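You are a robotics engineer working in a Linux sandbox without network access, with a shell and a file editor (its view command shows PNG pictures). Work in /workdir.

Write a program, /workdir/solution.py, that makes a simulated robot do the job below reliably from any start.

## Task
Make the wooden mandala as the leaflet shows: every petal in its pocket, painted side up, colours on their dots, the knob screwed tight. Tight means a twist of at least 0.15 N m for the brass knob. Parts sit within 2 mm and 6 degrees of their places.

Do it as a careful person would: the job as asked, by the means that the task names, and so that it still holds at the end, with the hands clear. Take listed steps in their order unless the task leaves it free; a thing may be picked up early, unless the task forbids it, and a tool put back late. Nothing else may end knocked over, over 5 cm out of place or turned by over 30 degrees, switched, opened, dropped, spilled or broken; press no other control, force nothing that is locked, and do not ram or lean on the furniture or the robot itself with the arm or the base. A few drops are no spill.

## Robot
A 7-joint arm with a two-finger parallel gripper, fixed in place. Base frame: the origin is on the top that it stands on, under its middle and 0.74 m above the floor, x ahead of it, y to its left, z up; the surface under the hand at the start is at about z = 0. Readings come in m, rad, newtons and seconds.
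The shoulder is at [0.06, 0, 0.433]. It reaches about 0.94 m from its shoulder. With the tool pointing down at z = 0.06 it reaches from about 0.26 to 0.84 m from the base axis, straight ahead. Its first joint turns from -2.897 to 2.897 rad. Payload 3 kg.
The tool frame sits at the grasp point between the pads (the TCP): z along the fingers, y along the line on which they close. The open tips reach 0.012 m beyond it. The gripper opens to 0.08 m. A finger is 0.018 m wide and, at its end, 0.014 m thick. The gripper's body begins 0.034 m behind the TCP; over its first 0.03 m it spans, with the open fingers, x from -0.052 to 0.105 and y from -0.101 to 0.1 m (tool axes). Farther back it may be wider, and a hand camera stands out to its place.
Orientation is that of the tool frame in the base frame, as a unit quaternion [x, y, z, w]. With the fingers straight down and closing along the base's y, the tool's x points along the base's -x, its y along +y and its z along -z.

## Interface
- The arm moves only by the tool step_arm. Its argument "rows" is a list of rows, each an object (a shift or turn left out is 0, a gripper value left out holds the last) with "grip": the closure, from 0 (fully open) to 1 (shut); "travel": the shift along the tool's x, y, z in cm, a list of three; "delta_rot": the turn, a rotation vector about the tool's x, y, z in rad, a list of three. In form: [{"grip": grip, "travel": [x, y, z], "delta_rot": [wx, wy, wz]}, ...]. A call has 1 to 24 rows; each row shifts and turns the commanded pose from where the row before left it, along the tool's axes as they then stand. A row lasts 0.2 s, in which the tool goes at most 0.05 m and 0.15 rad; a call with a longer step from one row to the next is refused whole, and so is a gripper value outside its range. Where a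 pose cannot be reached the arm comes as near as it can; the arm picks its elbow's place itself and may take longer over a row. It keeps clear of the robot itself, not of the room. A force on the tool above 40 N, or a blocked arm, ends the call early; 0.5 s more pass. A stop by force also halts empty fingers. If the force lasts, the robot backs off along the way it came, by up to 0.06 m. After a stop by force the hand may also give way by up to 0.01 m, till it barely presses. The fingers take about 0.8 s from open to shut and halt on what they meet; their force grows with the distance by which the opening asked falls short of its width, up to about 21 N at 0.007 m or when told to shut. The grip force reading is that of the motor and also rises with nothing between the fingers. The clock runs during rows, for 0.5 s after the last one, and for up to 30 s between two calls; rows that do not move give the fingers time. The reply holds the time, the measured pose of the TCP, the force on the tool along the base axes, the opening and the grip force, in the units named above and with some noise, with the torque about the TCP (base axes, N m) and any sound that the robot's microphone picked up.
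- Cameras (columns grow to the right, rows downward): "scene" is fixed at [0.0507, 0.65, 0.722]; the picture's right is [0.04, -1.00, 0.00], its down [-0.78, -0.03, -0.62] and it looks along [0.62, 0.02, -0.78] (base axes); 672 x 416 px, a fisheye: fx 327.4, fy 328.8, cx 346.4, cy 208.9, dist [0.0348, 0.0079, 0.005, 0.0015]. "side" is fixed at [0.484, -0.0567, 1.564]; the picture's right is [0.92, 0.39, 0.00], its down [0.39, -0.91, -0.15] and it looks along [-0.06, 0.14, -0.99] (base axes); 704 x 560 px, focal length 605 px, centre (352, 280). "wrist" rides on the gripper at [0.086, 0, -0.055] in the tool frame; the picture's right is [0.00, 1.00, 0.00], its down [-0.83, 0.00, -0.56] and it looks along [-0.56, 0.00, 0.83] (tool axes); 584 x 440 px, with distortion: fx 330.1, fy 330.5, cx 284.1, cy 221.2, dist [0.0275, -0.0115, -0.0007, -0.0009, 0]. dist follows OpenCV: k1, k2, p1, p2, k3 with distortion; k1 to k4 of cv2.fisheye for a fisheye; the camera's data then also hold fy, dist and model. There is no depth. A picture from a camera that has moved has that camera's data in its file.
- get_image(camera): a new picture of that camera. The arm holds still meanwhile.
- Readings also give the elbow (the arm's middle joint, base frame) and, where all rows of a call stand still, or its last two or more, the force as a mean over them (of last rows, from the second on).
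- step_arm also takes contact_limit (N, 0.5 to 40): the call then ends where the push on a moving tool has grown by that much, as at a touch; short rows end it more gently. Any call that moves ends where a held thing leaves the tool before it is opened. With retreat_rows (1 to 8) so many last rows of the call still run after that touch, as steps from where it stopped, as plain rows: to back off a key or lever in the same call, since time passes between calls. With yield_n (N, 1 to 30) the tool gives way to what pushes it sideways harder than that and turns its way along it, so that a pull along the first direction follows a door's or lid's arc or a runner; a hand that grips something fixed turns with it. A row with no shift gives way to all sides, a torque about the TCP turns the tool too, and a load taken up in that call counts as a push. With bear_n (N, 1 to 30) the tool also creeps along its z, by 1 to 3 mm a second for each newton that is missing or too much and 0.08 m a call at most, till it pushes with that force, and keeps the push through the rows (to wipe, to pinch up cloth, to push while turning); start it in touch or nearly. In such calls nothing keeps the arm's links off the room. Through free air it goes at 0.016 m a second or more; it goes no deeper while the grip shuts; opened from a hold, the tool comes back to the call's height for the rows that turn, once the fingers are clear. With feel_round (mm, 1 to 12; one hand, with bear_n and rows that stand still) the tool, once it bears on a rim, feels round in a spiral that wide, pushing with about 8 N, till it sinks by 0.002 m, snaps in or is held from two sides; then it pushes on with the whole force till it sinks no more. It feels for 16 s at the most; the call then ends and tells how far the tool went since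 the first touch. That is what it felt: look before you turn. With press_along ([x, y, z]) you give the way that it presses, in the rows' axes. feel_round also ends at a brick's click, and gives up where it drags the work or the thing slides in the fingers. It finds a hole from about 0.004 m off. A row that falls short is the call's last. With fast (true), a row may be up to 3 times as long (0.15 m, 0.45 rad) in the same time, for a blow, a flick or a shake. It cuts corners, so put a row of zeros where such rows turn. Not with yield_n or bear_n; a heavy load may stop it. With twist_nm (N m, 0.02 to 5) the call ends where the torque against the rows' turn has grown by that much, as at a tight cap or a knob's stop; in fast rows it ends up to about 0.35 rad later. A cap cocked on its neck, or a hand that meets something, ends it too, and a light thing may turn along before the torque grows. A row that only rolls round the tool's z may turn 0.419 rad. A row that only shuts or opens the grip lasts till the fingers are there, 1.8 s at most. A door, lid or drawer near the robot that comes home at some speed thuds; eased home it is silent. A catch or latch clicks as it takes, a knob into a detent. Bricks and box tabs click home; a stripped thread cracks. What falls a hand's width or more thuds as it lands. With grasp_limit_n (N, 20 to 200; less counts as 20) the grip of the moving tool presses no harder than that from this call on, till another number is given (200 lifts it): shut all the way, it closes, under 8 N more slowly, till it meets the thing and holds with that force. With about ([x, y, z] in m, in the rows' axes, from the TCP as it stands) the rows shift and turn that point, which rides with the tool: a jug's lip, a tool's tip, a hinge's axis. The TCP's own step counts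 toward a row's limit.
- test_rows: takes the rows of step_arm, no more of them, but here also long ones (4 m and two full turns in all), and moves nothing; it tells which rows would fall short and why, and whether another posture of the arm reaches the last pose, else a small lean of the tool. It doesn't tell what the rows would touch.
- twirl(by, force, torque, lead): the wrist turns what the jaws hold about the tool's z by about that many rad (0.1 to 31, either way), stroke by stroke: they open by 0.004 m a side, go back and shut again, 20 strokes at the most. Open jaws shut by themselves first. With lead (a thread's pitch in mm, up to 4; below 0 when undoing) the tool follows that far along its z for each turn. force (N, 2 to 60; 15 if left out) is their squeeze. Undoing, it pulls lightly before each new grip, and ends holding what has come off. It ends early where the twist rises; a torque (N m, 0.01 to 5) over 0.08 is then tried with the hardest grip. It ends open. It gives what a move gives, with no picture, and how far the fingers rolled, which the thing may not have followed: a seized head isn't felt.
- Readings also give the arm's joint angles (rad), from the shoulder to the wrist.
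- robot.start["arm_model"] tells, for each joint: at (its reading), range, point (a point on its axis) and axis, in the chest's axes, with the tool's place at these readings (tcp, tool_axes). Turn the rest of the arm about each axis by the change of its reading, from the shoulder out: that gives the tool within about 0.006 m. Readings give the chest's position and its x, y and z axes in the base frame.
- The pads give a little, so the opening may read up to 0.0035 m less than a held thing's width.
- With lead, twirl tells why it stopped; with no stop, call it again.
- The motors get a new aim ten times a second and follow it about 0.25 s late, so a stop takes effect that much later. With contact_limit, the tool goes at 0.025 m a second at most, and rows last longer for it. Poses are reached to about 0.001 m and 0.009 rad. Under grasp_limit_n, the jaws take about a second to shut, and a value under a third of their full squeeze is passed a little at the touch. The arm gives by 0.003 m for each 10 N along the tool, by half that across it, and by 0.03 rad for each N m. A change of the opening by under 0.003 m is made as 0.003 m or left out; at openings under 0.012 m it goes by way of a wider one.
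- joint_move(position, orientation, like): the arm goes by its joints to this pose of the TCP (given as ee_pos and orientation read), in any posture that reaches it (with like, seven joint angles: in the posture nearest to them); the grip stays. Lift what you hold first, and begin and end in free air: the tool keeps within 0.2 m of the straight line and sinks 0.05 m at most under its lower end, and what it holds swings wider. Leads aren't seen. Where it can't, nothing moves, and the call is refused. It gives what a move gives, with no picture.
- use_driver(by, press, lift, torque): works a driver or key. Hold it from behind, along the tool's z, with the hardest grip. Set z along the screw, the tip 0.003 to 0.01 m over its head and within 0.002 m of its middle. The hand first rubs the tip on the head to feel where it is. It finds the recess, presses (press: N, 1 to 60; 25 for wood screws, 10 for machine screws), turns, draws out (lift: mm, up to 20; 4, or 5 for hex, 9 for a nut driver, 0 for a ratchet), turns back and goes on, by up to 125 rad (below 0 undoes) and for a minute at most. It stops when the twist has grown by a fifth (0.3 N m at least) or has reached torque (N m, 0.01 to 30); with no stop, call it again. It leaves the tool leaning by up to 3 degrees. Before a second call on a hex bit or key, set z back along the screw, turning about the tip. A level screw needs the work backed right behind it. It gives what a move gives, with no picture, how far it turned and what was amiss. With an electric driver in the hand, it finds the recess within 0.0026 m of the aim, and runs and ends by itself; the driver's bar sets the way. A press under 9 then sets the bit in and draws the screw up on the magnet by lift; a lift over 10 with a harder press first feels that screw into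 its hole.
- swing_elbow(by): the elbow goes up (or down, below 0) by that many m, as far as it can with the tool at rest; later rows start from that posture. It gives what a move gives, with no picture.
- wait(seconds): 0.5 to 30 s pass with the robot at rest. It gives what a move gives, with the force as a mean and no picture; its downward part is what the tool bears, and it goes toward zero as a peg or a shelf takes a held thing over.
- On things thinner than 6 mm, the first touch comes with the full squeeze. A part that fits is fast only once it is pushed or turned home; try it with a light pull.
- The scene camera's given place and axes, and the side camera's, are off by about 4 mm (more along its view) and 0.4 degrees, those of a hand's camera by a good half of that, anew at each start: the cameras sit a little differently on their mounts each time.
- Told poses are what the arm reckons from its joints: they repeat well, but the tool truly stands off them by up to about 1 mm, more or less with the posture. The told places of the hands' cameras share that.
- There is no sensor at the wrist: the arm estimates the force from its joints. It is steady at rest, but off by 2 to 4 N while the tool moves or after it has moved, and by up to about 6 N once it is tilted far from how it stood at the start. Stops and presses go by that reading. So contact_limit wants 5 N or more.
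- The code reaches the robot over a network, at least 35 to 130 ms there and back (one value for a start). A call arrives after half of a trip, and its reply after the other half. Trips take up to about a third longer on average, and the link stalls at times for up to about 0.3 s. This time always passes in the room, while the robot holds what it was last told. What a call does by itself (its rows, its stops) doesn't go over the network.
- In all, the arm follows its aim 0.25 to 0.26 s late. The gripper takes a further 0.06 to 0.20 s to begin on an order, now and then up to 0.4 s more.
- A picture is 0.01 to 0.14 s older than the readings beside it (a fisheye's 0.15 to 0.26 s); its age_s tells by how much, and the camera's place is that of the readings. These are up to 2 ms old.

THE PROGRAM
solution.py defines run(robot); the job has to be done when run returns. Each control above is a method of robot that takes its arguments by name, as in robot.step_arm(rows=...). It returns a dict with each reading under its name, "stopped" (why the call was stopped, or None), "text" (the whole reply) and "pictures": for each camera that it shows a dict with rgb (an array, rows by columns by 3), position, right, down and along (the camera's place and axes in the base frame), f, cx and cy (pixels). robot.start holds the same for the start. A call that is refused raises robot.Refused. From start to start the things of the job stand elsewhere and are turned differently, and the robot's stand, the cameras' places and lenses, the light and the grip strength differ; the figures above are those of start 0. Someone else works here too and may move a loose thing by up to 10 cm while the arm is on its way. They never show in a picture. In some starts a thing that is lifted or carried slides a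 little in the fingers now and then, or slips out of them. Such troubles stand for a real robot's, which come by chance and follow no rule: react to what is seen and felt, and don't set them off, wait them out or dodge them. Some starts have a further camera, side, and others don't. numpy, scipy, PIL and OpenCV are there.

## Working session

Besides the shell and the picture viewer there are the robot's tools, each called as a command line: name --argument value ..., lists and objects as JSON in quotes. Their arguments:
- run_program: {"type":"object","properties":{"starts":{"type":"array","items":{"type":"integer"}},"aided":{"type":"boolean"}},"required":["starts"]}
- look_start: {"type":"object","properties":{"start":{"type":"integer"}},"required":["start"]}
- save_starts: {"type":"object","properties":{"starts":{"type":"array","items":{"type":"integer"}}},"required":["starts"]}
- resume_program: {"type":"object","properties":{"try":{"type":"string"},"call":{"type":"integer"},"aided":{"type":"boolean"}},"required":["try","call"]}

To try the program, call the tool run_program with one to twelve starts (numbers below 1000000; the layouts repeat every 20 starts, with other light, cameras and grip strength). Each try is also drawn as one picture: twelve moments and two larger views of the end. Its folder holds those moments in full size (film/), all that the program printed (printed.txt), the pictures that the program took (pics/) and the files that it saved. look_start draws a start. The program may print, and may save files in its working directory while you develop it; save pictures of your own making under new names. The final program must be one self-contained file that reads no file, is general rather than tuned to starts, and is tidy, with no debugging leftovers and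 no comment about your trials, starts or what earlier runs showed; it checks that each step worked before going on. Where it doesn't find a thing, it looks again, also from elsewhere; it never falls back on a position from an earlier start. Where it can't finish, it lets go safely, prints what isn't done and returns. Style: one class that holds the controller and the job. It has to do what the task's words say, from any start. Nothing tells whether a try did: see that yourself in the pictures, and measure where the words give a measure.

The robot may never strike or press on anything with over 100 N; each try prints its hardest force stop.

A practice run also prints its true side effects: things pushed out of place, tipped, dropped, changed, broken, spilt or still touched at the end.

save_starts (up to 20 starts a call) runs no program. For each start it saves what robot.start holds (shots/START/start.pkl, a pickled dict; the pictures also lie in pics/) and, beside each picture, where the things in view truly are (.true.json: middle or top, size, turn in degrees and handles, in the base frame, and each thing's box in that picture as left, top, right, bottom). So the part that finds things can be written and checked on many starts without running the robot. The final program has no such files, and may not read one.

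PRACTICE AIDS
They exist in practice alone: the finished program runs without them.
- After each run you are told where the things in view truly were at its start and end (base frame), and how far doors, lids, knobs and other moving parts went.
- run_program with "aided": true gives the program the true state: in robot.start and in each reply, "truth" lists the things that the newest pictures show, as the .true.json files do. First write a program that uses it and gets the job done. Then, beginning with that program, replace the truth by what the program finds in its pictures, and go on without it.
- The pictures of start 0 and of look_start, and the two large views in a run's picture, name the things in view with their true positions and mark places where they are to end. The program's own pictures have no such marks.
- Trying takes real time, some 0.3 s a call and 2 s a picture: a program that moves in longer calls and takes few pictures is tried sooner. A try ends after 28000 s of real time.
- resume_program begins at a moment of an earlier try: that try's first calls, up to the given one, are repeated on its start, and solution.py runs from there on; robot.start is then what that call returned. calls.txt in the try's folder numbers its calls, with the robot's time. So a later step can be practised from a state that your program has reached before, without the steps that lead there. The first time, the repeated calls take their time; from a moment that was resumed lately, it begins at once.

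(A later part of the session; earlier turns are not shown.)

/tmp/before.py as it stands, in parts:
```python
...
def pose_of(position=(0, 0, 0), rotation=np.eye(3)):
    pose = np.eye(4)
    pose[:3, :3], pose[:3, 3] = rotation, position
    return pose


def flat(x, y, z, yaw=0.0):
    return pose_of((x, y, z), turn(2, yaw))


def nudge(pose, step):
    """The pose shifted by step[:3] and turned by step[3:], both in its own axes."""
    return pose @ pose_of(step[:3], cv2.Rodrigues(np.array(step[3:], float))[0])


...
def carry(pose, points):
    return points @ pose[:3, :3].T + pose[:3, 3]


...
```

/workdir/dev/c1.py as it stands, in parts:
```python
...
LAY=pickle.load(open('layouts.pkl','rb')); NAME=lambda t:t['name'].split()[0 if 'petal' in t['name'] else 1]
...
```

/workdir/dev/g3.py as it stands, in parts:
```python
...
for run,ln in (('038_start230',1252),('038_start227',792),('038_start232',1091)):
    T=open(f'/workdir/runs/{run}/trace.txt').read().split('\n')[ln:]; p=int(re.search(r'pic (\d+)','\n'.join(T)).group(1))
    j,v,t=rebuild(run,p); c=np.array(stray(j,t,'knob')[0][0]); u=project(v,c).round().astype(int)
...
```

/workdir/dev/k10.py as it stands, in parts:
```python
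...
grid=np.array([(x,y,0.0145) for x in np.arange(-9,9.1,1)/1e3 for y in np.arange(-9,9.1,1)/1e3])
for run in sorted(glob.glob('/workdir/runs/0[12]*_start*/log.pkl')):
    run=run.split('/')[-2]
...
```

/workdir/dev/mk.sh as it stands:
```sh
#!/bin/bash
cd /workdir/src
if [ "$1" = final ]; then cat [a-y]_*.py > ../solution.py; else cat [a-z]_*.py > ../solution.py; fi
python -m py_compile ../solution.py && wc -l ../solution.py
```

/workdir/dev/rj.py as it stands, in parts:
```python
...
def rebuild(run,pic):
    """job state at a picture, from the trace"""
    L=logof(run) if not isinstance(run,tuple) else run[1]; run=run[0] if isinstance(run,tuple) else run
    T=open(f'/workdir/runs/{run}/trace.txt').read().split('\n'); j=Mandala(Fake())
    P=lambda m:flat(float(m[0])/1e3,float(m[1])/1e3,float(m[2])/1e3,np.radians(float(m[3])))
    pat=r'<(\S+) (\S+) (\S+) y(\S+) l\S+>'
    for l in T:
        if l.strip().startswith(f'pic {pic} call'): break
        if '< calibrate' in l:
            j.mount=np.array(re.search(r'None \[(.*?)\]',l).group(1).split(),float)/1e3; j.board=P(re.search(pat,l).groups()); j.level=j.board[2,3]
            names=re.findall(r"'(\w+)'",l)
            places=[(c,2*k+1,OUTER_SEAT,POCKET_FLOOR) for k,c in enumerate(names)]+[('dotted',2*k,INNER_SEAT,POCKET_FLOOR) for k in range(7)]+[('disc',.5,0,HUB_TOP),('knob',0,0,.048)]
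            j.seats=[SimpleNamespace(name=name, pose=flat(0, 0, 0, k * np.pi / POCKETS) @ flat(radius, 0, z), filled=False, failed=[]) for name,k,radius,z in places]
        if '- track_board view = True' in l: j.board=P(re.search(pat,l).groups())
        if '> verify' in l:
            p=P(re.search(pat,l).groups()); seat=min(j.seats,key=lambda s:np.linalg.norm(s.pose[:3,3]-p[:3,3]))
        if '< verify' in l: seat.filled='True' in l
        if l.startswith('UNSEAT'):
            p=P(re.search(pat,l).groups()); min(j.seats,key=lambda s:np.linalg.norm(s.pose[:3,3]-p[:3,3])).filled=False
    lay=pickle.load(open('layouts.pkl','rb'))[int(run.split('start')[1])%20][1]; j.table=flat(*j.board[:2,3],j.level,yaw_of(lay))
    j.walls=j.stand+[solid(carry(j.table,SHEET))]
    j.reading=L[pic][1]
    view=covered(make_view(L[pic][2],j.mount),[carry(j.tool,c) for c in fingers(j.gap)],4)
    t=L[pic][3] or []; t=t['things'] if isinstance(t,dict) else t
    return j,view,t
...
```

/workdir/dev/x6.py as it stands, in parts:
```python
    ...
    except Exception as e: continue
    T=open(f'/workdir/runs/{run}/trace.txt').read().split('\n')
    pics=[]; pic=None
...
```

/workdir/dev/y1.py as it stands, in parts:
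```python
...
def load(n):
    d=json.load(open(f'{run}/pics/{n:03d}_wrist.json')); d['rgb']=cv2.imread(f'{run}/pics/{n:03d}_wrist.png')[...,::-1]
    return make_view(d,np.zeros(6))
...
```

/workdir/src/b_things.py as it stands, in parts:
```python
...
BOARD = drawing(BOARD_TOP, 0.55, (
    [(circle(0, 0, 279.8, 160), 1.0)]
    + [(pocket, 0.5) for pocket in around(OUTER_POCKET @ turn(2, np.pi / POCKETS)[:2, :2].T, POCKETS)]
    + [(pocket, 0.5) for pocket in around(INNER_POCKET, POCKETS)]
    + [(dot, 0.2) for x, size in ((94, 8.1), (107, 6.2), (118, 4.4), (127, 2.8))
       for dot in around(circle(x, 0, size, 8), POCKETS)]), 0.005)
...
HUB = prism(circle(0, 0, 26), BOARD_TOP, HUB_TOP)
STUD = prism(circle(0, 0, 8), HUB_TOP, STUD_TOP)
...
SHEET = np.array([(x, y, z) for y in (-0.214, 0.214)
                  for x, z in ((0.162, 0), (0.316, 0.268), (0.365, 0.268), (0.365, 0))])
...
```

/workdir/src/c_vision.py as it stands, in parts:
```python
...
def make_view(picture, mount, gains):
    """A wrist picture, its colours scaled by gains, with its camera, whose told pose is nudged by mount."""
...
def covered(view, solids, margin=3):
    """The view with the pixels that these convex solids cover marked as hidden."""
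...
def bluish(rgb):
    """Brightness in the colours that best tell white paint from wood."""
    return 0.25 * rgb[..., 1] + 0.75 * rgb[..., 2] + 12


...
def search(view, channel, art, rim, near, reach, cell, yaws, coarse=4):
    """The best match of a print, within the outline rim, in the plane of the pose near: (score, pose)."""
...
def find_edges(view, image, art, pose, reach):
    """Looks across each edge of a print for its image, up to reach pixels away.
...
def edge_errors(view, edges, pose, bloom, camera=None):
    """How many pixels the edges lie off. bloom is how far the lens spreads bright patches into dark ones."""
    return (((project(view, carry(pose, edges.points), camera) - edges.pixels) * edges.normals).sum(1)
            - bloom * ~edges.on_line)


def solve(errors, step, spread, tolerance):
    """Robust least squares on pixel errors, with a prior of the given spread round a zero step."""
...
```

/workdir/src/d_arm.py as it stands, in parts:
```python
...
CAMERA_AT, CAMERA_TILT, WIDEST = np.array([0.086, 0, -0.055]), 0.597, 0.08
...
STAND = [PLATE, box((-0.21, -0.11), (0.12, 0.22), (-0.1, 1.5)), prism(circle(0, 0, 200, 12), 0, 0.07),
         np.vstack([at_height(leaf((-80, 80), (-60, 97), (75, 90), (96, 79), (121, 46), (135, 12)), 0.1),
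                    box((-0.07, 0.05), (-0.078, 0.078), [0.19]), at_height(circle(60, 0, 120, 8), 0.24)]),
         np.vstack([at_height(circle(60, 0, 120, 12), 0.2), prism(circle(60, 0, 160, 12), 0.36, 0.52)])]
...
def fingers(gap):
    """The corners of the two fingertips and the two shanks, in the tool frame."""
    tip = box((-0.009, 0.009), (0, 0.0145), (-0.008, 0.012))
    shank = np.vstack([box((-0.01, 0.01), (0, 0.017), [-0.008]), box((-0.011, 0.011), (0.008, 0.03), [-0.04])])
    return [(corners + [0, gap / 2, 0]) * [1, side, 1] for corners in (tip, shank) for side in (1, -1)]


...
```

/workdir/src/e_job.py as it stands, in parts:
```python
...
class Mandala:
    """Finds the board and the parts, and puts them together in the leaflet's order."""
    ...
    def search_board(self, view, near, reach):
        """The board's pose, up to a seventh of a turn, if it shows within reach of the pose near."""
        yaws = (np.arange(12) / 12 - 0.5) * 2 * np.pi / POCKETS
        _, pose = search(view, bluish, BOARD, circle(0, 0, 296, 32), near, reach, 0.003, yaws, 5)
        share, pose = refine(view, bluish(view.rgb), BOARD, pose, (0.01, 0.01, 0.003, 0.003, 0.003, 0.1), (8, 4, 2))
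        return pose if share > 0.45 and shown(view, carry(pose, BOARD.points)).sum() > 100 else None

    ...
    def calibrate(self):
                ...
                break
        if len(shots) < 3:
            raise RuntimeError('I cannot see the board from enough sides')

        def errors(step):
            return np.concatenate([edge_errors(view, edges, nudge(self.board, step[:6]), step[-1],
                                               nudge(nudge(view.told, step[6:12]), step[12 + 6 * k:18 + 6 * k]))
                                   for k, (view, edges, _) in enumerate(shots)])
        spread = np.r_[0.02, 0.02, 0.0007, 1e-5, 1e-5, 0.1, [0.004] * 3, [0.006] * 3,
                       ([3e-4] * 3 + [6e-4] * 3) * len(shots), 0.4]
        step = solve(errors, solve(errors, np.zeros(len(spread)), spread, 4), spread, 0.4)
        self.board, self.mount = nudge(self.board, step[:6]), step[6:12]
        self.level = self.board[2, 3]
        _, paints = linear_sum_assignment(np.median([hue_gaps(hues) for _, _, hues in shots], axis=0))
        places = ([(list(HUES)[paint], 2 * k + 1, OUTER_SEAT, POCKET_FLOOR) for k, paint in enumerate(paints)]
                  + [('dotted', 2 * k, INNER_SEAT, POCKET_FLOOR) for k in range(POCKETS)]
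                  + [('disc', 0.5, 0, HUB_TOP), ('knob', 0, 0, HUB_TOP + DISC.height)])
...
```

```bash
cd /workdir/dev; export OMP_NUM_THREADS=1 OPENBLAS_NUM_THREADS=1; sed -n 1,26p ../runs/053_start412/trace.txt | grep -v travel | cut -c1-140; cat > c5.py <<'E'
from c1 import *
import re
def shots_of(r):
    T=open(r+'/trace.txt').read(); seg=T[T.index('> calibrate'):T.index('< calibrate')]; ids=[int(a) for a in re.findall(r'pic (\d+)',seg)]
    log=pickle.load(open(r+'/log.pkl','rb')); m=re.search(r'< calibrate = .*?<(\S+) (\S+) (\S+) y(\S+) ',T); b=flat(float(m[1])/1e3,float(m[2])/1e3,0,np.radians(float(m[4])))
    out=[]
    for i in ids:
        v=make_view(log[i][2],np.zeros(6),np.ones(3)); tool=v.told@np.linalg.inv(pose_of(CAMERA_AT,np.array([[0,1,0],[-np.cos(CAMERA_TILT),0,-np.sin(CAMERA_TILT)],[-np.sin(CAMERA_TILT),0,np.cos(CAMERA_TILT)]]).T))
        v=covered(v,[carry(tool,c) for c in fingers(.08)],4); v=covered(v,STAND+[carry(LAY[int(r.split('start')[1])%20][1],SHEET)]); v=covered(v,[carry(b,HUB),carry(b,STUD)],8)
        p=Mandala.search_board(None,v,b,0.02)
        if p is not None: out.append((v,find_edges(v,bluish(v.rgb),BOARD,p,2),p))
    return b,out
def cal(b,shots,zs):
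    def errors(step): return np.concatenate([edge_errors(view, edges, nudge(b, step[:6]), step[-1], nudge(nudge(view.told, step[6:12]), step[12 + 6 * k:18 + 6 * k])) for k, (view, edges, _) in enumerate(shots)])
    spread = np.r_[0.02, 0.02, zs, 1e-5, 1e-5, 0.1, [0.004] * 3, [0.006] * 3, ([3e-4] * 3 + [6e-4] * 3) * len(shots), 0.4]
    s=solve(errors, solve(errors, np.zeros(len(spread)), spread, 4), spread, 0.4); return s,errors(s)
for r in sys.argv[1:]:
    b,shots=shots_of(r); print(r,len(shots),[len(e.points) for _,e,_ in shots])
    for zs in (7e-4,3e-4,2e-4,1e-4):
        s,e=cal(b,shots,zs); print('  ',zs,'board',(s[:3]*1e3).round(2),'mount',(s[6:12]*1e3).round(2),'bloom',s[-1].round(2),'rms',np.median(np.abs(e)).round(3),'shot',(np.abs(s[12:-1].reshape(-1,6)[:,:3]).max(1)*1e3).round(2))
E
python c5.py ../runs/053_start412 ../runs/053_start408 ../runs/038_start231 ../runs/039_start313 ../runs/053_start719
```

```text
> find_board @2.4
    pic 0 call 3
< find_board = [view <267.4 -167.6 0.0 y-19.3 l0.0>]  cpu 0.3
> find_leaflet view @4.9
      pic 1 call 5
  - look_at [ 0.267 -0.168  0.   ] 0.52 0 = view  cpu 0.1
< find_leaflet = view  cpu 1.6
> calibrate @7.7
      pic 2 call 7
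  - look_at [ 0.267 -0.168  0.02 ] 0.3 0 [-0.68 -1.03 -0.33] = view  cpu 0.0
      pic 3 call 9
  - look_at [ 0.263 -0.167  0.02 ] 0.24 0.6 [-2.18 -2.53 -1.83] = view  cpu 0.1
      pic 4 call 11
  - look_at [ 0.263 -0.167  0.02 ] 0.22 0.85 [-0.68 -1.03 -0.33] = view  cpu 0.0
      pic 5 call 13
  - look_at [ 0.263 -0.167  0.02 ] 0.24 0.6 [0.82 0.47 1.17] = view  cpu 0.1
      pic 6 call 15
  - look_at [ 0.263 -0.167  0.02 ] 0.24 0.3 [2.42 2.07 2.77] = view  cpu 0.1
< calibrate = None [ 1.2311 -1.9277  1.2709 -0.9098  0.889   7.2548] <262.2 -164.7 -1.9 y-19.6 l0.0> ['pink', 'purple', 'blue', 'green', 'ye
../runs/053_start412 5 [763, 725, 683, 725, 731]
   0.0007 board [-0.03 -0.04 -1.89] mount [ 1.24 -1.92  1.26 -0.9   0.85  7.32] bloom 0.24 rms 0.141 shot [0.77 0.24 0.28 0.43 0.24]
   0.0003 board [-0.07 -0.06 -0.62] mount [ 1.23 -1.37  0.13 -0.74  0.82  7.39] bloom 0.24 rms 0.141 shot [0.89 0.23 0.43 0.48 0.32]
   0.0002 board [-0.08 -0.06 -0.31] mount [ 1.23 -1.23 -0.14 -0.7   0.81  7.41] bloom 0.24 rms 0.141 shot [0.99 0.24 0.47 0.5  0.33]
   0.0001 board [-0.09 -0.07 -0.08] mount [ 1.23 -1.13 -0.34 -0.67  0.8   7.42] bloom 0.24 rms 0.141 shot [1.05 0.27 0.5  0.51 0.35]
../runs/053_start408 5 [765, 721, 685, 736, 735]
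   0.0007 board [-0.01 -0.05 -0.39] mount [ 0.66  2.4   1.49  1.05 -0.95  0.23] bloom 0.06 rms 0.1 shot [0.34 0.25 0.12 0.06 0.11]
   0.0003 board [ 0.04 -0.02 -0.13] mount [ 0.65  2.56  1.28  1.07 -0.95  0.24] bloom 0.06 rms 0.1 shot [0.35 0.27 0.14 0.07 0.12]
   0.0002 board [ 0.05 -0.02 -0.06] mount [ 0.65  2.6   1.23  1.08 -0.95  0.24] bloom 0.06 rms 0.1 shot [0.35 0.28 0.14 0.08 0.12]
   0.0001 board [ 0.06 -0.01 -0.02] mount [ 0.65  2.63  1.19  1.08 -0.96  0.24] bloom 0.06 rms 0.1 shot [0.35 0.28 0.15 0.08 0.12]
../runs/038_start231 5 [763, 725, 696, 746, 749]
   0.0007 board [ 0.01 -0.04 -0.72] mount [ 0.39 -2.09 -4.42 -5.08  3.29 -2.49] bloom 0.03 rms 0.091 shot [0.12 0.1  0.25 0.25 0.19]
   0.0003 board [ 0.07 -0.01 -0.24] mount [ 0.39 -1.81 -4.82 -5.03  3.3  -2.5 ] bloom 0.03 rms 0.091 shot [0.26 0.12 0.26 0.29 0.23]
   0.0002 board [ 0.08 -0.   -0.12] mount [ 0.39 -1.74 -4.91 -5.02  3.3  -2.5 ] bloom 0.03 rms 0.091 shot [0.29 0.12 0.26 0.31 0.24]
   0.0001 board [ 0.1   0.01 -0.03] mount [ 0.39 -1.69 -4.99 -5.01  3.3  -2.5 ] bloom 0.03 rms 0.091 shot [0.32 0.12 0.26 0.32 0.25]
../runs/039_start313 5 [766, 723, 694, 748, 741]
   0.0007 board [ 0.04 -0.    0.61] mount [ 0.9  -0.62 -3.51 -2.38 -1.72 -2.65] bloom -0.08 rms 0.082 shot [0.57 0.2  0.44 0.15 0.27]
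   0.0003 board [-0.03 -0.04  0.2 ] mount [ 0.9  -0.86 -3.18 -2.41 -1.71 -2.67] bloom -0.08 rms 0.082 shot [0.58 0.18 0.43 0.14 0.27]
   0.0002 board [-0.04 -0.04  0.1 ] mount [ 0.91 -0.92 -3.1  -2.42 -1.71 -2.67] bloom -0.08 rms 0.082 shot [0.59 0.19 0.43 0.14 0.27]
   0.0001 board [-0.06 -0.05  0.03] mount [ 0.91 -0.97 -3.04 -2.43 -1.71 -2.67] bloom -0.08 rms 0.083 shot [0.59 0.2  0.43 0.13 0.27]
../runs/053_start719 5 [760, 714, 688, 739, 722]
   0.0007 board [ 0.03  0.02 -0.09] mount [-1.85  1.09  3.85 -0.75  1.4   1.7 ] bloom 0.06 rms 0.088 shot [0.23 0.23 0.15 0.18 0.07]
   0.0003 board [ 0.03  0.02 -0.03] mount [-1.85  1.12  3.8  -0.74  1.4   1.7 ] bloom 0.06 rms 0.088 shot [0.23 0.23 0.15 0.19 0.07]
   0.0002 board [ 0.03  0.02 -0.01] mount [-1.85  1.13  3.78 -0.74  1.4   1.7 ] bloom 0.06 rms 0.088 shot [0.23 0.23 0.15 0.19 0.07]
   0.0001 board [ 0.03  0.02 -0.  ] mount [-1.85  1.13  3.77 -0.74  1.4   1.7 ] bloom 0.06 rms 0.088 shot [0.23 0.22 0.15 0.19 0.07]
```

```bash
cd /workdir; sed -i 's/spread = np.r_\[0.02, 0.02, 0.0007, 1e-5/spread = np.r_[0.02, 0.02, 0.0003, 1e-5/' src/e_job.py; dev/mk.sh final; awk 'length>120' solution.py | wc -l; diff runs/048_start406/solution.py solution.py; rm -rf dev/src_bak5; cp -r src dev/src_bak5; md5sum solution.py
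```

```text
1900 ../solution.py
0
150a151,153
> BOARD_BLANKS = at_height(np.vstack([spot for y in (20, -20) for spot in around(circle(118, y, 10, 6), POCKETS)]),
>                          BOARD_TOP)
> BOARD_WHITE = np.array([1.04, 1.0, 0.94])   # the colour of these bare spots, in a picture without a cast
214,215c217,218
< def make_view(picture, mount):
<     """A wrist picture with its camera, whose told pose is corrected by the step mount."""
---
> def make_view(picture, mount, gains):
>     """A wrist picture, its colours scaled by gains, with its camera, whose told pose is nudged by mount."""
218c221
<     rgb = np.asarray(picture['rgb'], np.float32)
---
>     rgb = np.minimum(picture['rgb'] * gains, 255).astype(np.float32)
413a417,424
> def white_balance(view, board):
>     """The gains that take the colour cast out of a picture of the board, by its paint where that is not too bright."""
>     blanks = carry(board, BOARD_BLANKS)
>     whites = sample(view.rgb, project(view, blanks[shown(view, blanks)]))
>     whites = whites[whites.max(1) <= max(250, np.quantile(whites.max(1), 0.15))] + 1
>     return BOARD_WHITE / np.median(whites / whites[:, 1:2], axis=0)
> 
> 
933a945
>         self.gains = np.ones(3)     # correction to its colours
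1155c1167,1168
<         return covered(make_view(picture, self.mount), [carry(self.tool, corners) for corners in fingers(self.gap)],
---
>         return covered(make_view(picture, self.mount, self.gains),
>                        [carry(self.tool, corners) for corners in fingers(self.gap)],
1232c1245
<         """Looks round for the board, from high up."""
---
>         """Looks round for the board from high up, and balances the camera's colours on it."""
1239,1240c1252,1253
<                 view = self.look()
<                 pose = self.search_board(self.behind_things(view), flat(*(0.4 * ahead[:2]), self.level), 0.45)
---
>                 view = self.behind_things(self.look())
>                 pose = self.search_board(view, flat(*(0.4 * ahead[:2]), self.level), 0.45)
1241a1255
>                     self.gains = white_balance(view, pose)
1297c1311
<         spread = np.r_[0.02, 0.02, 0.0007, 1e-5, 1e-5, 0.1, [0.004] * 3, [0.006] * 3,
---
>         spread = np.r_[0.02, 0.02, 0.0003, 1e-5, 1e-5, 0.1, [0.004] * 3, [0.006] * 3,
14ee6a70edc0894166766aebd70a13a8  solution.py
```

run_program --starts '[420,423,424,425,426,428,429,432,434,437,439,455]'

```text
start 420: the program ran to its end; ended at 854 s after 519 calls; force stops 0; side effects: none; picture: runs/054_start420/film.png
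truly, at the start (base frame, m): red petal middle [0.562, 0.503, 0.008], turned -129.0 degrees; orange petal middle [0.289, -0.259, 0.008], turned -91.0 degrees; yellow petal middle [0.732, 0.198, 0.008], turned -78.0 degrees; green petal middle [0.372, -0.176, 0.008], turned -99.0 degrees; blue petal middle [0.797, 0.306, 0.008], turned 10.0 degrees; purple petal middle [0.24, -0.04, 0.008], turned -29.0 degrees; pink petal middle [0.511, 0.371, 0.008], turned 155.0 degrees; dotted petal middle [0.434, 0.302, 0.01], turned 17.0 degrees; dotted petal middle [0.338, -0.095, 0.01], turned -91.0 degrees; dotted petal middle [0.647, 0.15, 0.01], turned 53.0 degrees; dotted petal middle [0.227, -0.184, 0.01], turned -15.0 degrees; dotted petal middle [0.621, 0.401, 0.01], turned -19.0 degrees; dotted petal middle [0.492, -0.335, 0.01], turned 22.0 degrees; dotted petal middle [0.829, 0.122, 0.01], turned -34.0 degrees; scalloped disc middle [0.177, -0.344, 0.006], turned -151.0 degrees; brass knob middle [0.391, -0.379, 0.009], turned -41.0 degrees
truly, at the end (base frame, m): red petal middle [0.545, -0.023, 0.025], turned -45.0 degrees; orange petal middle [0.463, -0.051, 0.025], turned -96.0 degrees; yellow petal middle [0.39, -0.005, 0.025], turned -148.0 degrees; green petal middle [0.38, 0.081, 0.025], turned 161.0 degrees; blue petal middle [0.441, 0.143, 0.025], turned 109.0 degrees; purple petal middle [0.528, 0.133, 0.025], turned 58.0 degrees; pink petal middle [0.574, 0.059, 0.025], turned 7.0 degrees; dotted petal middle [0.491, 0.002, 0.027], turned -70.0 degrees; dotted petal middle [0.426, 0.042, 0.027], turned -173.0 degrees; dotted petal middle [0.48, 0.096, 0.027], turned 84.0 degrees; dotted petal middle [0.44, 0.083, 0.027], turned 135.0 degrees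; dotted petal middle [0.449, 0.006, 0.027], turned -123.0 degrees; dotted petal middle [0.516, 0.074, 0.027], turned 32.0 degrees; dotted petal middle [0.521, 0.032, 0.027], turned -20.0 degrees; scalloped disc middle [0.475, 0.048, 0.042], turned -6.0 degrees; brass knob middle [0.475, 0.048, 0.057], turned 18.0 degrees
The mandala is done.

start 423: the program ran to its end; ended at 806 s after 477 calls; force stops 0; side effects: none; picture: runs/054_start423/film.png
truly, at the start (base frame, m): red petal middle [0.38, 0.312, 0.008], turned -109.0 degrees; orange petal middle [0.147, -0.276, 0.008], turned -42.0 degrees; yellow petal middle [0.629, 0.041, 0.008], turned -113.0 degrees; green petal middle [0.205, -0.441, 0.008], turned -177.0 degrees; blue petal middle [0.647, 0.347, 0.008], turned -121.0 degrees; purple petal middle [0.246, -0.165, 0.008], turned -64.0 degrees; pink petal middle [0.559, 0.133, 0.008], turned 150.0 degrees; dotted petal middle [0.734, 0.043, 0.01], turned 46.0 degrees; dotted petal middle [0.356, -0.428, 0.01], turned -98.0 degrees; dotted petal middle [0.409, 0.408, 0.01], turned 59.0 degrees; dotted petal middle [0.06, -0.211, 0.01], turned -59.0 degrees; dotted petal middle [0.271, 0.223, 0.01], turned 5.0 degrees; dotted petal middle [0.341, -0.225, 0.01], turned 44.0 degrees; dotted petal middle [0.637, 0.189, 0.01], turned -145.0 degrees; scalloped disc middle [0.269, -0.322, 0.006], turned -102.0 degrees; brass knob middle [0.191, -0.213, 0.009], turned -3.0 degrees
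truly, at the end (base frame, m): red petal middle [0.473, -0.093, 0.025], turned -45.0 degrees; orange petal middle [0.391, -0.122, 0.025], turned -97.0 degrees; yellow petal middle [0.318, -0.075, 0.025], turned -148.0 degrees; green petal middle [0.309, 0.011, 0.025], turned 161.0 degrees; blue petal middle [0.37, 0.072, 0.025], turned 109.0 degrees; purple petal middle [0.456, 0.063, 0.025], turned 58.0 degrees; pink petal middle [0.502, -0.011, 0.025], turned 6.0 degrees; dotted petal middle [0.369, 0.012, 0.027], turned 135.0 degrees; dotted petal middle [0.444, 0.004, 0.027], turned 32.0 degrees; dotted petal middle [0.377, -0.063, 0.027], turned -123.0 degrees; dotted petal middle [0.449, -0.038, 0.027], turned -20.0 degrees; dotted petal middle [0.419, -0.068, 0.027], turned -71.0 degrees; dotted petal middle [0.355, -0.028, 0.027], turned -173.0 degrees; dotted petal middle [0.409, 0.027, 0.027], turned 84.0 degrees; scalloped disc middle [0.403, -0.022, 0.042], turned -58.0 degrees; brass knob middle [0.403, -0.022, 0.057], turned 147.0 degrees
The mandala is done.

start 424: the program ran to its end; ended at 790 s after 483 calls; force stops 0; side effects: none; picture: runs/054_start424/film.png
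truly, at the start (base frame, m): red petal middle [0.668, -0.303, 0.008], turned 123.0 degrees; orange petal middle [-0.033, -0.312, 0.008], turned -85.0 degrees; yellow petal middle [0.551, -0.242, 0.008], turned -132.0 degrees; green petal middle [0.071, -0.41, 0.008], turned -92.0 degrees; blue petal middle [0.734, -0.435, 0.008], turned -105.0 degrees; purple petal middle [-0.138, -0.368, 0.008], turned -54.0 degrees; pink petal middle [0.603, -0.51, 0.008], turned 96.0 degrees; dotted petal middle [0.636, -0.228, 0.01], turned 162.0 degrees; dotted petal middle [0.123, -0.223, 0.01], turned -91.0 degrees; dotted petal middle [0.787, -0.28, 0.01], turned -122.0 degrees; dotted petal middle [-0.046, -0.228, 0.01], turned -116.0 degrees; dotted petal middle [0.565, -0.425, 0.01], turned -128.0 degrees; dotted petal middle [0.005, -0.452, 0.01], turned -12.0 degrees; dotted petal middle [0.563, -0.137, 0.01], turned 122.0 degrees; scalloped disc middle [-0.041, -0.541, 0.006], turned -167.0 degrees; brass knob middle [0.07, -0.294, 0.009], turned -51.0 degrees
truly, at the end (base frame, m): red petal middle [0.32, -0.402, 0.025], turned -90.0 degrees; orange petal middle [0.242, -0.364, 0.025], turned -142.0 degrees; yellow petal middle [0.223, -0.28, 0.025], turned 167.0 degrees; green petal middle [0.277, -0.212, 0.025], turned 116.0 degrees; blue petal middle [0.364, -0.212, 0.025], turned 64.0 degrees; purple petal middle [0.418, -0.279, 0.025], turned 13.0 degrees; pink petal middle [0.398, -0.364, 0.025], turned -39.0 degrees; dotted petal middle [0.281, -0.271, 0.027], turned 142.0 degrees; dotted petal middle [0.359, -0.271, 0.027], turned 38.0 degrees; dotted petal middle [0.341, -0.346, 0.027], turned -64.0 degrees; dotted petal middle [0.298, -0.346,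 0.027], turned -116.0 degrees; dotted petal middle [0.272, -0.312, 0.027], turned -167.0 degrees; dotted petal middle [0.367, -0.313, 0.027], turned -13.0 degrees; dotted petal middle [0.32, -0.252, 0.027], turned 90.0 degrees; scalloped disc middle [0.32, -0.301, 0.042], turned -102.0 degrees; brass knob middle [0.32, -0.302, 0.057], turned 58.0 degrees
The mandala is done.

start 425: the program ran to its end; ended at 845 s after 496 calls; force stops 0; side effects: none; picture: runs/054_start425/film.png
truly, at the start (base frame, m): red petal middle [0.338, 0.402, 0.008], turned -25.0 degrees; orange petal middle [0.228, -0.043, 0.008], turned -115.0 degrees; yellow petal middle [0.601, 0.448, 0.008], turned 82.0 degrees; green petal middle [0.327, -0.038, 0.008], turned -5.0 degrees; blue petal middle [0.214, 0.624, 0.008], turned -89.0 degrees; purple petal middle [0.567, -0.109, 0.008], turned -157.0 degrees; pink petal middle [0.355, 0.566, 0.008], turned 103.0 degrees; dotted petal middle [0.245, 0.542, 0.01], turned 16.0 degrees; dotted petal middle [0.314, -0.15, 0.01], turned 138.0 degrees; dotted petal middle [0.232, 0.449, 0.01], turned 35.0 degrees; dotted petal middle [0.178, -0.195, 0.01], turned 18.0 degrees; dotted petal middle [0.485, 0.527, 0.01], turned -130.0 degrees; dotted petal middle [0.404, -0.102, 0.01], turned -98.0 degrees; dotted petal middle [0.356, 0.485, 0.01], turned 77.0 degrees; scalloped disc middle [0.382, -0.259, 0.006], turned -99.0 degrees; brass knob middle [0.493, -0.201, 0.009], turned 149.0 degrees
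truly, at the end (base frame, m): red petal middle [0.403, 0.17, 0.025], turned 0.0 degrees; orange petal middle [0.365, 0.091, 0.025], turned -52.0 degrees; yellow petal middle [0.28, 0.072, 0.025], turned -103.0 degrees; green petal middle [0.212, 0.127, 0.025], turned -155.0 degrees; blue petal middle [0.212, 0.214, 0.025], turned 154.0 degrees; purple petal middle [0.28, 0.268, 0.025], turned 102.0 degrees; pink petal middle [0.366, 0.248, 0.025], turned 51.0 degrees; dotted petal middle [0.346, 0.149, 0.027], turned -25.0 degrees; dotted petal middle [0.254, 0.17, 0.027], turned 179.0 degrees; dotted petal middle [0.314, 0.217, 0.027], turned 77.0 degrees; dotted petal middle [0.272, 0.208, 0.027], turned 129.0 degrees; dotted petal middle [0.313, 0.122, 0.027], turned -77.0 degrees; dotted petal middle [0.347, 0.191, 0.027], turned 26.0 degrees; dotted petal middle [0.272, 0.132, 0.027], turned -129.0 degrees; scalloped disc middle [0.303, 0.17, 0.042], turned -13.0 degrees; brass knob middle [0.303, 0.17, 0.057], turned 64.0 degrees
The mandala is done.

start 426: the program ran to its end; ended at 891 s after 515 calls; force stops 0; side effects: none; picture: runs/054_start426/film.png
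truly, at the start (base frame, m): red petal middle [0.406, 0.04, 0.008], turned -36.0 degrees; orange petal middle [0.214, -0.61, 0.008], turned -11.0 degrees; yellow petal middle [0.399, -0.167, 0.008], turned -8.0 degrees; green petal middle [0.12, -0.435, 0.008], turned -42.0 degrees; blue petal middle [0.578, -0.195, 0.008], turned -83.0 degrees; purple petal middle [-0.018, -0.317, 0.008], turned -67.0 degrees; pink petal middle [0.496, 0.082, 0.008], turned -101.0 degrees; dotted petal middle [0.358, 0.133, 0.01], turned 88.0 degrees; dotted petal middle [0.044, -0.382, 0.01], turned 153.0 degrees; dotted petal middle [0.534, -0.111, 0.01], turned -21.0 degrees; dotted petal middle [-0.117, -0.241, 0.01], turned -32.0 degrees; dotted petal middle [0.214, 0.023, 0.01], turned 14.0 degrees; dotted petal middle [0.029, -0.687, 0.01], turned -113.0 degrees; dotted petal middle [0.377, -0.064, 0.01], turned 73.0 degrees; scalloped disc middle [0.018, -0.584, 0.006], turned 43.0 degrees; brass knob middle [0.041, -0.51, 0.009], turned 117.0 degrees
truly, at the end (base frame, m): red petal middle [0.262, -0.306, 0.025], turned -45.0 degrees; orange petal middle [0.181, -0.334, 0.025], turned -97.0 degrees; yellow petal middle [0.107, -0.288, 0.025], turned -148.0 degrees; green petal middle [0.098, -0.202, 0.025], turned 161.0 degrees; blue petal middle [0.159, -0.14, 0.025], turned 109.0 degrees; purple petal middle [0.245, -0.15, 0.025], turned 58.0 degrees; pink petal middle [0.292, -0.224, 0.025], turned 7.0 degrees; dotted petal middle [0.238, -0.251, 0.027], turned -19.0 degrees; dotted petal middle [0.197, -0.186, 0.027], turned 83.0 degrees; dotted petal middle [0.166, -0.277, 0.027], turned -123.0 degrees; dotted petal middle [0.208, -0.281, 0.027], turned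 -71.0 degrees; dotted petal middle [0.234, -0.209, 0.027], turned 32.0 degrees; dotted petal middle [0.144, -0.24, 0.027], turned -174.0 degrees; dotted petal middle [0.157, -0.2, 0.027], turned 135.0 degrees; scalloped disc middle [0.192, -0.235, 0.042], turned 174.0 degrees; brass knob middle [0.192, -0.235, 0.057], turned -3.0 degrees
A part has left the fingers (purple); I will look for it.
The mandala is done.

start 428: the program ran to its end; ended at 857 s after 501 calls; force stops 0; side effects: none; picture: runs/054_start428/film.png
truly, at the start (base frame, m): red petal middle [0.502, 0.436, 0.008], turned -122.0 degrees; orange petal middle [0.231, -0.034, 0.008], turned -172.0 degrees; yellow petal middle [0.397, 0.575, 0.008], turned 169.0 degrees; green petal middle [0.369, -0.16, 0.008], turned -65.0 degrees; blue petal middle [0.269, 0.372, 0.008], turned -111.0 degrees; purple petal middle [0.225, -0.108, 0.008], turned -16.0 degrees; pink petal middle [0.216, 0.635, 0.008], turned 87.0 degrees; dotted petal middle [0.146, 0.396, 0.01], turned 114.0 degrees; dotted petal middle [0.351, -0.058, 0.01], turned 113.0 degrees; dotted petal middle [0.256, 0.522, 0.01], turned -78.0 degrees; dotted petal middle [0.082, -0.144, 0.01], turned -3.0 degrees; dotted petal middle [0.404, 0.366, 0.01], turned 112.0 degrees; dotted petal middle [0.538, -0.109, 0.01], turned -115.0 degrees; dotted petal middle [0.047, 0.502, 0.01], turned -81.0 degrees; scalloped disc middle [0.468, -0.226, 0.006], turned -12.0 degrees; brass knob middle [0.424, -0.079, 0.009], turned -97.0 degrees
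truly, at the end (base frame, m): red petal middle [0.402, 0.17, 0.025], turned 1.0 degrees; orange petal middle [0.365, 0.092, 0.025], turned -51.0 degrees; yellow petal middle [0.28, 0.072, 0.025], turned -103.0 degrees; green petal middle [0.211, 0.127, 0.025], turned -154.0 degrees; blue petal middle [0.211, 0.214, 0.025], turned 154.0 degrees; purple petal middle [0.28, 0.267, 0.025], turned 103.0 degrees; pink petal middle [0.364, 0.248, 0.025], turned 51.0 degrees; dotted petal middle [0.313, 0.218, 0.027], turned 77.0 degrees; dotted petal middle [0.253, 0.17, 0.027], turned -180.0 degrees; dotted petal middle [0.271, 0.132, 0.027], turned -129.0 degrees; dotted petal middle [0.313, 0.123, 0.027], turned -77.0 degrees; dotted petal middle [0.346, 0.191, 0.027], turned 26.0 degrees; dotted petal middle [0.346, 0.148, 0.027], turned -26.0 degrees; dotted petal middle [0.271, 0.209, 0.027], turned 129.0 degrees; scalloped disc middle [0.302, 0.17, 0.042], turned 64.0 degrees; brass knob middle [0.302, 0.17, 0.057], turned 174.0 degrees
The mandala is done.

start 429: the program ran to its end; ended at 797 s after 473 calls; force stops 0; side effects: none; picture: runs/054_start429/film.png
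truly, at the start (base frame, m): red petal middle [0.294, 0.53, 0.008], turned 99.0 degrees; orange petal middle [0.306, -0.198, 0.008], turned -21.0 degrees; yellow petal middle [0.521, 0.494, 0.008], turned -52.0 degrees; green petal middle [0.425, -0.013, 0.008], turned -4.0 degrees; blue petal middle [0.219, 0.401, 0.008], turned -125.0 degrees; purple petal middle [0.219, -0.091, 0.008], turned -24.0 degrees; pink petal middle [0.09, 0.43, 0.008], turned -75.0 degrees; dotted petal middle [0.351, 0.624, 0.01], turned 149.0 degrees; dotted petal middle [0.442, -0.213, 0.01], turned -61.0 degrees; dotted petal middle [0.42, 0.353, 0.01], turned 158.0 degrees; dotted petal middle [0.345, -0.022, 0.01], turned -75.0 degrees; dotted petal middle [0.112, 0.527, 0.01], turned -41.0 degrees; dotted petal middle [0.26, -0.008, 0.01], turned 7.0 degrees; dotted petal middle [0.393, 0.483, 0.01], turned 76.0 degrees; scalloped disc middle [0.343, -0.285, 0.006], turned -154.0 degrees; brass knob middle [0.539, -0.123, 0.009], turned 107.0 degrees
truly, at the end (base frame, m): red petal middle [0.4, 0.171, 0.025], turned 0.0 degrees; orange petal middle [0.363, 0.093, 0.025], turned -52.0 degrees; yellow petal middle [0.277, 0.074, 0.025], turned -103.0 degrees; green petal middle [0.21, 0.128, 0.025], turned -155.0 degrees; blue petal middle [0.21, 0.215, 0.025], turned 154.0 degrees; purple petal middle [0.278, 0.269, 0.025], turned 103.0 degrees; pink petal middle [0.363, 0.249, 0.025], turned 51.0 degrees; dotted petal middle [0.251, 0.171, 0.027], turned 180.0 degrees; dotted petal middle [0.311, 0.218, 0.027], turned 77.0 degrees; dotted petal middle [0.269, 0.209, 0.027], turned 128.0 degrees; dotted petal middle [0.269, 0.132, 0.027], turned -129.0 degrees; dotted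 petal middle [0.344, 0.149, 0.027], turned -26.0 degrees; dotted petal middle [0.311, 0.123, 0.027], turned -77.0 degrees; dotted petal middle [0.344, 0.192, 0.027], turned 26.0 degrees; scalloped disc middle [0.301, 0.171, 0.042], turned -65.0 degrees; brass knob middle [0.3, 0.171, 0.057], turned 29.0 degrees
The mandala is done.

start 432: the program ran to its end; ended at 809 s after 481 calls; force stops 0; side effects: none; picture: runs/054_start432/film.png
truly, at the start (base frame, m): red petal middle [0.36, 0.235, 0.008], turned 134.0 degrees; orange petal middle [0.114, -0.578, 0.008], turned 129.0 degrees; yellow petal middle [0.594, 0.003, 0.008], turned -127.0 degrees; green petal middle [0.136, -0.474, 0.008], turned 20.0 degrees; blue petal middle [0.495, -0.05, 0.008], turned -53.0 degrees; purple petal middle [-0.055, -0.199, 0.008], turned -51.0 degrees; pink petal middle [0.309, 0.104, 0.008], turned 34.0 degrees; dotted petal middle [0.444, -0.076, 0.01], turned -41.0 degrees; dotted petal middle [0.111, -0.28, 0.01], turned -171.0 degrees; dotted petal middle [0.453, 0.072, 0.01], turned 125.0 degrees; dotted petal middle [-0.113, -0.319, 0.01], turned -46.0 degrees; dotted petal middle [0.381, 0.059, 0.01], turned 21.0 degrees; dotted petal middle [-0.007, -0.367, 0.01], turned -44.0 degrees; dotted petal middle [0.647, -0.156, 0.01], turned -87.0 degrees; scalloped disc middle [0.195, -0.387, 0.006], turned 45.0 degrees; brass knob middle [-0.003, -0.438, 0.009], turned -163.0 degrees
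truly, at the end (base frame, m): red petal middle [0.334, -0.235, 0.025], turned -45.0 degrees; orange petal middle [0.252, -0.263, 0.025], turned -96.0 degrees; yellow petal middle [0.179, -0.217, 0.025], turned -148.0 degrees; green petal middle [0.17, -0.13, 0.025], turned 161.0 degrees; blue petal middle [0.231, -0.069, 0.025], turned 109.0 degrees; purple petal middle [0.318, -0.079, 0.025], turned 58.0 degrees; pink petal middle [0.364, -0.153, 0.025], turned 6.0 degrees; dotted petal middle [0.216, -0.169, 0.027], turned -174.0 degrees; dotted petal middle [0.238, -0.205, 0.027], turned -122.0 degrees; dotted petal middle [0.23, -0.129, 0.027], turned 135.0 degrees; dotted petal middle [0.305, -0.137, 0.027], turned 32.0 degrees; dotted petal middle [0.31, -0.179, 0.027], turned -20.0 degrees; dotted petal middle [0.27, -0.115, 0.027], turned 83.0 degrees; dotted petal middle [0.28, -0.21, 0.027], turned -71.0 degrees; scalloped disc middle [0.264, -0.164, 0.042], turned 173.0 degrees; brass knob middle [0.264, -0.164, 0.057], turned 123.0 degrees
The mandala is done.

start 434: the program ran to its end; ended at 936 s after 547 calls; force stops 0; side effects: none; picture: runs/054_start434/film.png
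truly, at the start (base frame, m): red petal middle [0.027, 0.366, 0.008], turned -103.0 degrees; orange petal middle [0.298, -0.083, 0.008], turned -19.0 degrees; yellow petal middle [0.218, 0.493, 0.008], turned -132.0 degrees; green petal middle [0.397, 0.06, 0.008], turned 167.0 degrees; blue petal middle [0.416, 0.673, 0.008], turned 144.0 degrees; purple petal middle [0.199, -0.05, 0.008], turned 22.0 degrees; pink petal middle [0.31, 0.481, 0.008], turned 5.0 degrees; dotted petal middle [0.23, 0.601, 0.01], turned -75.0 degrees; dotted petal middle [0.428, -0.065, 0.01], turned -84.0 degrees; dotted petal middle [0.12, 0.588, 0.01], turned 155.0 degrees; dotted petal middle [0.242, -0.179, 0.01], turned -75.0 degrees; dotted petal middle [0.482, 0.55, 0.01], turned 1.0 degrees; dotted petal middle [0.481, -0.025, 0.01], turned -86.0 degrees; dotted petal middle [0.415, 0.455, 0.01], turned -116.0 degrees; scalloped disc middle [0.502, -0.122, 0.006], turned -66.0 degrees; brass knob middle [0.355, -0.013, 0.009], turned -139.0 degrees
truly, at the end (base frame, m): red petal middle [0.401, 0.27, 0.025], turned 0.0 degrees; orange petal middle [0.363, 0.192, 0.025], turned -51.0 degrees; yellow petal middle [0.279, 0.172, 0.025], turned -103.0 degrees; green petal middle [0.211, 0.226, 0.025], turned -154.0 degrees; blue petal middle [0.211, 0.313, 0.025], turned 154.0 degrees; purple petal middle [0.278, 0.367, 0.025], turned 103.0 degrees; pink petal middle [0.363, 0.348, 0.025], turned 52.0 degrees; dotted petal middle [0.251, 0.27, 0.027], turned -180.0 degrees; dotted petal middle [0.345, 0.248, 0.027], turned -26.0 degrees; dotted petal middle [0.271, 0.308, 0.027], turned 129.0 degrees; dotted petal middle [0.311, 0.317, 0.027], turned 77.0 degrees; dotted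 petal middle [0.27, 0.232, 0.027], turned -128.0 degrees; dotted petal middle [0.345, 0.291, 0.027], turned 26.0 degrees; dotted petal middle [0.312, 0.222, 0.027], turned -77.0 degrees; scalloped disc middle [0.3, 0.269, 0.042], turned -13.0 degrees; brass knob middle [0.301, 0.27, 0.057], turned 3.0 degrees
A part has left the fingers (green); I will look for it.
The mandala is done.

start 437: the program ran to its end; ended at 834 s after 487 calls; force stops 0; side effects: none; picture: runs/054_start437/film.png
truly, at the start (base frame, m): red petal middle [0.682, 0.198, 0.008], turned 93.0 degrees; orange petal middle [0.223, -0.312, 0.008], turned -44.0 degrees; yellow petal middle [0.255, 0.209, 0.008], turned 74.0 degrees; green petal middle [0.145, -0.488, 0.008], turned -70.0 degrees; blue petal middle [0.403, 0.121, 0.008], turned 23.0 degrees; purple petal middle [0.008, -0.169, 0.008], turned -79.0 degrees; pink petal middle [0.477, 0.058, 0.008], turned 125.0 degrees; dotted petal middle [0.541, 0.139, 0.01], turned -102.0 degrees; dotted petal middle [0.122, -0.165, 0.01], turned 39.0 degrees; dotted petal middle [0.412, 0.322, 0.01], turned 86.0 degrees; dotted petal middle [-0.047, -0.392, 0.01], turned 44.0 degrees; dotted petal middle [0.568, -0.023, 0.01], turned -37.0 degrees; dotted petal middle [0.259, -0.428, 0.01], turned -117.0 degrees; dotted petal middle [0.682, -0.043, 0.01], turned 36.0 degrees; scalloped disc middle [0.176, -0.399, 0.006], turned -27.0 degrees; brass knob middle [0.254, -0.554, 0.009], turned -146.0 degrees
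truly, at the end (base frame, m): red petal middle [0.406, -0.164, 0.025], turned -45.0 degrees; orange petal middle [0.324, -0.193, 0.025], turned -96.0 degrees; yellow petal middle [0.25, -0.147, 0.025], turned -148.0 degrees; green petal middle [0.24, -0.061, 0.025], turned 161.0 degrees; blue petal middle [0.302, 0.001, 0.025], turned 109.0 degrees; purple petal middle [0.388, -0.009, 0.025], turned 58.0 degrees; pink petal middle [0.434, -0.082, 0.025], turned 7.0 degrees; dotted petal middle [0.3, -0.059, 0.027], turned 135.0 degrees; dotted petal middle [0.286, -0.099, 0.027], turned -174.0 degrees; dotted petal middle [0.309, -0.135, 0.027], turned -122.0 degrees; dotted petal middle [0.34, -0.045, 0.027], turned 83.0 degrees; dotted petal middle [0.35, -0.14, 0.027], turned -71.0 degrees; dotted petal middle [0.381, -0.11, 0.027], turned -19.0 degrees; dotted petal middle [0.376, -0.067, 0.027], turned 32.0 degrees; scalloped disc middle [0.335, -0.093, 0.042], turned 96.0 degrees; brass knob middle [0.335, -0.093, 0.057], turned 2.0 degrees
The mandala is done.

start 439: the program ran to its end; ended at 843 s after 517 calls; force stops 0; side effects: none; picture: runs/054_start439/film.png
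truly, at the start (base frame, m): red petal middle [0.639, -0.46, 0.008], turned -92.0 degrees; orange petal middle [0.024, -0.254, 0.008], turned -94.0 degrees; yellow petal middle [0.657, -0.388, 0.008], turned 1.0 degrees; green petal middle [0.115, -0.486, 0.008], turned 104.0 degrees; blue petal middle [0.575, -0.245, 0.008], turned 76.0 degrees; purple petal middle [0.14, -0.161, 0.008], turned -126.0 degrees; pink petal middle [0.671, -0.245, 0.008], turned 153.0 degrees; dotted petal middle [0.769, -0.145, 0.01], turned -106.0 degrees; dotted petal middle [0.193, -0.244, 0.01], turned 83.0 degrees; dotted petal middle [0.568, -0.325, 0.01], turned -17.0 degrees; dotted petal middle [-0.051, -0.213, 0.01], turned 132.0 degrees; dotted petal middle [0.616, -0.138, 0.01], turned 45.0 degrees; dotted petal middle [0.142, -0.298, 0.01], turned -100.0 degrees; dotted petal middle [0.763, -0.396, 0.01], turned 174.0 degrees; scalloped disc middle [-0.044, -0.533, 0.006], turned -52.0 degrees; brass knob middle [0.041, -0.613, 0.009], turned -10.0 degrees
truly, at the end (base frame, m): red petal middle [0.369, -0.402, 0.025], turned -90.0 degrees; orange petal middle [0.292, -0.364, 0.025], turned -141.0 degrees; yellow petal middle [0.271, -0.279, 0.025], turned 167.0 degrees; green petal middle [0.327, -0.212, 0.025], turned 116.0 degrees; blue petal middle [0.413, -0.211, 0.025], turned 64.0 degrees; purple petal middle [0.468, -0.28, 0.025], turned 13.0 degrees; pink petal middle [0.448, -0.365, 0.025], turned -38.0 degrees; dotted petal middle [0.322, -0.312, 0.027], turned -167.0 degrees; dotted petal middle [0.331, -0.271, 0.027], turned 142.0 degrees; dotted petal middle [0.37, -0.253, 0.027], turned 90.0 degrees; dotted petal middle [0.418, -0.313, 0.027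], turned -13.0 degrees; dotted petal middle [0.408, -0.271, 0.027], turned 39.0 degrees; dotted petal middle [0.391, -0.346, 0.027], turned -64.0 degrees; dotted petal middle [0.349, -0.345, 0.027], turned -115.0 degrees; scalloped disc middle [0.37, -0.303, 0.042], turned 0.0 degrees; brass knob middle [0.37, -0.302, 0.057], turned 12.0 degrees
The mandala is done.

start 455: the program ran to its end; ended at 956 s after 568 calls; force stops 0; side effects: none; picture: runs/054_start455/film.png
truly, at the start (base frame, m): red petal middle [0.327, 0.37, 0.008], turned 162.0 degrees; orange petal middle [0.391, -0.306, 0.008], turned 0.0 degrees; yellow petal middle [0.494, 0.342, 0.008], turned -90.0 degrees; green petal middle [0.403, -0.164, 0.008], turned 156.0 degrees; blue petal middle [0.417, 0.275, 0.008], turned 82.0 degrees; purple petal middle [0.345, -0.377, 0.008], turned -13.0 degrees; pink petal middle [0.22, 0.373, 0.008], turned -19.0 degrees; dotted petal middle [0.407, 0.514, 0.01], turned -175.0 degrees; dotted petal middle [0.313, -0.124, 0.01], turned 20.0 degrees; dotted petal middle [0.26, 0.521, 0.01], turned 98.0 degrees; dotted petal middle [0.126, -0.197, 0.01], turned -25.0 degrees; dotted petal middle [0.325, 0.456, 0.01], turned 3.0 degrees; dotted petal middle [0.6, -0.247, 0.01], turned -159.0 degrees; dotted petal middle [0.172, 0.489, 0.01], turned 127.0 degrees; scalloped disc middle [0.519, -0.225, 0.006], turned 94.0 degrees; brass knob middle [0.251, -0.163, 0.009], turned 6.0 degrees
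truly, at the end (base frame, m): red petal middle [0.401, 0.069, 0.025], turned -1.0 degrees; orange petal middle [0.363, -0.009, 0.025], turned -52.0 degrees; yellow petal middle [0.278, -0.028, 0.025], turned -103.0 degrees; green petal middle [0.21, 0.027, 0.025], turned -154.0 degrees; blue petal middle [0.211, 0.114, 0.025], turned 154.0 degrees; purple petal middle [0.279, 0.168, 0.025], turned 103.0 degrees; pink petal middle [0.364, 0.148, 0.025], turned 51.0 degrees; dotted petal middle [0.312, 0.118, 0.027], turned 77.0 degrees; dotted petal middle [0.271, 0.109, 0.027], turned 128.0 degrees; dotted petal middle [0.252, 0.071, 0.027], turned 179.0 degrees; dotted petal middle [0.345, 0.091, 0.027], turned 25.0 degrees; dotted petal middle [0.27, 0.032, 0.027], turned -129.0 degrees; dotted petal middle [0.344, 0.049, 0.027], turned -26.0 degrees; dotted petal middle [0.311, 0.023, 0.027], turned -78.0 degrees; scalloped disc middle [0.301, 0.07, 0.042], turned -116.0 degrees; brass knob middle [0.301, 0.07, 0.057], turned 38.0 degrees
A part has left the fingers (orange); I will look for it.
A part has left the fingers (pink); I will look for it.
A part has left the fingers (dotted); I will look for it.
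The mandala is done.
```

```bash
cd /workdir; python - <<'E'
import cv2,glob,numpy as np
ims=[]
for r in sorted(glob.glob('runs/054_start*')):
    fs=sorted((int(p.split('/')[-1].split('_')[0]),p) for p in glob.glob(r+'/pics/*_wrist.png'))
    im=cv2.imread(fs[-1][1])[30:400,92:492].copy(); cv2.putText(im,r[-3:],(4,22),0,0.8,(0,255,255),2); ims.append(im)
cv2.imwrite('v/end.png',np.vstack([np.hstack(ims[k:k+4]) for k in (0,4,8)]))
E
md5sum solution.py runs/054_start*/solution.py | cut -c1-32 | sort | uniq -c; grep -nE "open\(|pickle|truth|DEBUG|\bstart [0-9]|trial" solution.py; grep -c twirl runs/054_start*/calls.txt
```

```text
     13 14ee6a70edc0894166766aebd70a13a8
runs/054_start420/calls.txt:2
runs/054_start423/calls.txt:3
runs/054_start424/calls.txt:3
runs/054_start425/calls.txt:2
runs/054_start426/calls.txt:2
runs/054_start428/calls.txt:3
runs/054_start429/calls.txt:2
runs/054_start432/calls.txt:2
runs/054_start434/calls.txt:4
runs/054_start437/calls.txt:2
runs/054_start439/calls.txt:3
runs/054_start455/calls.txt:2
```

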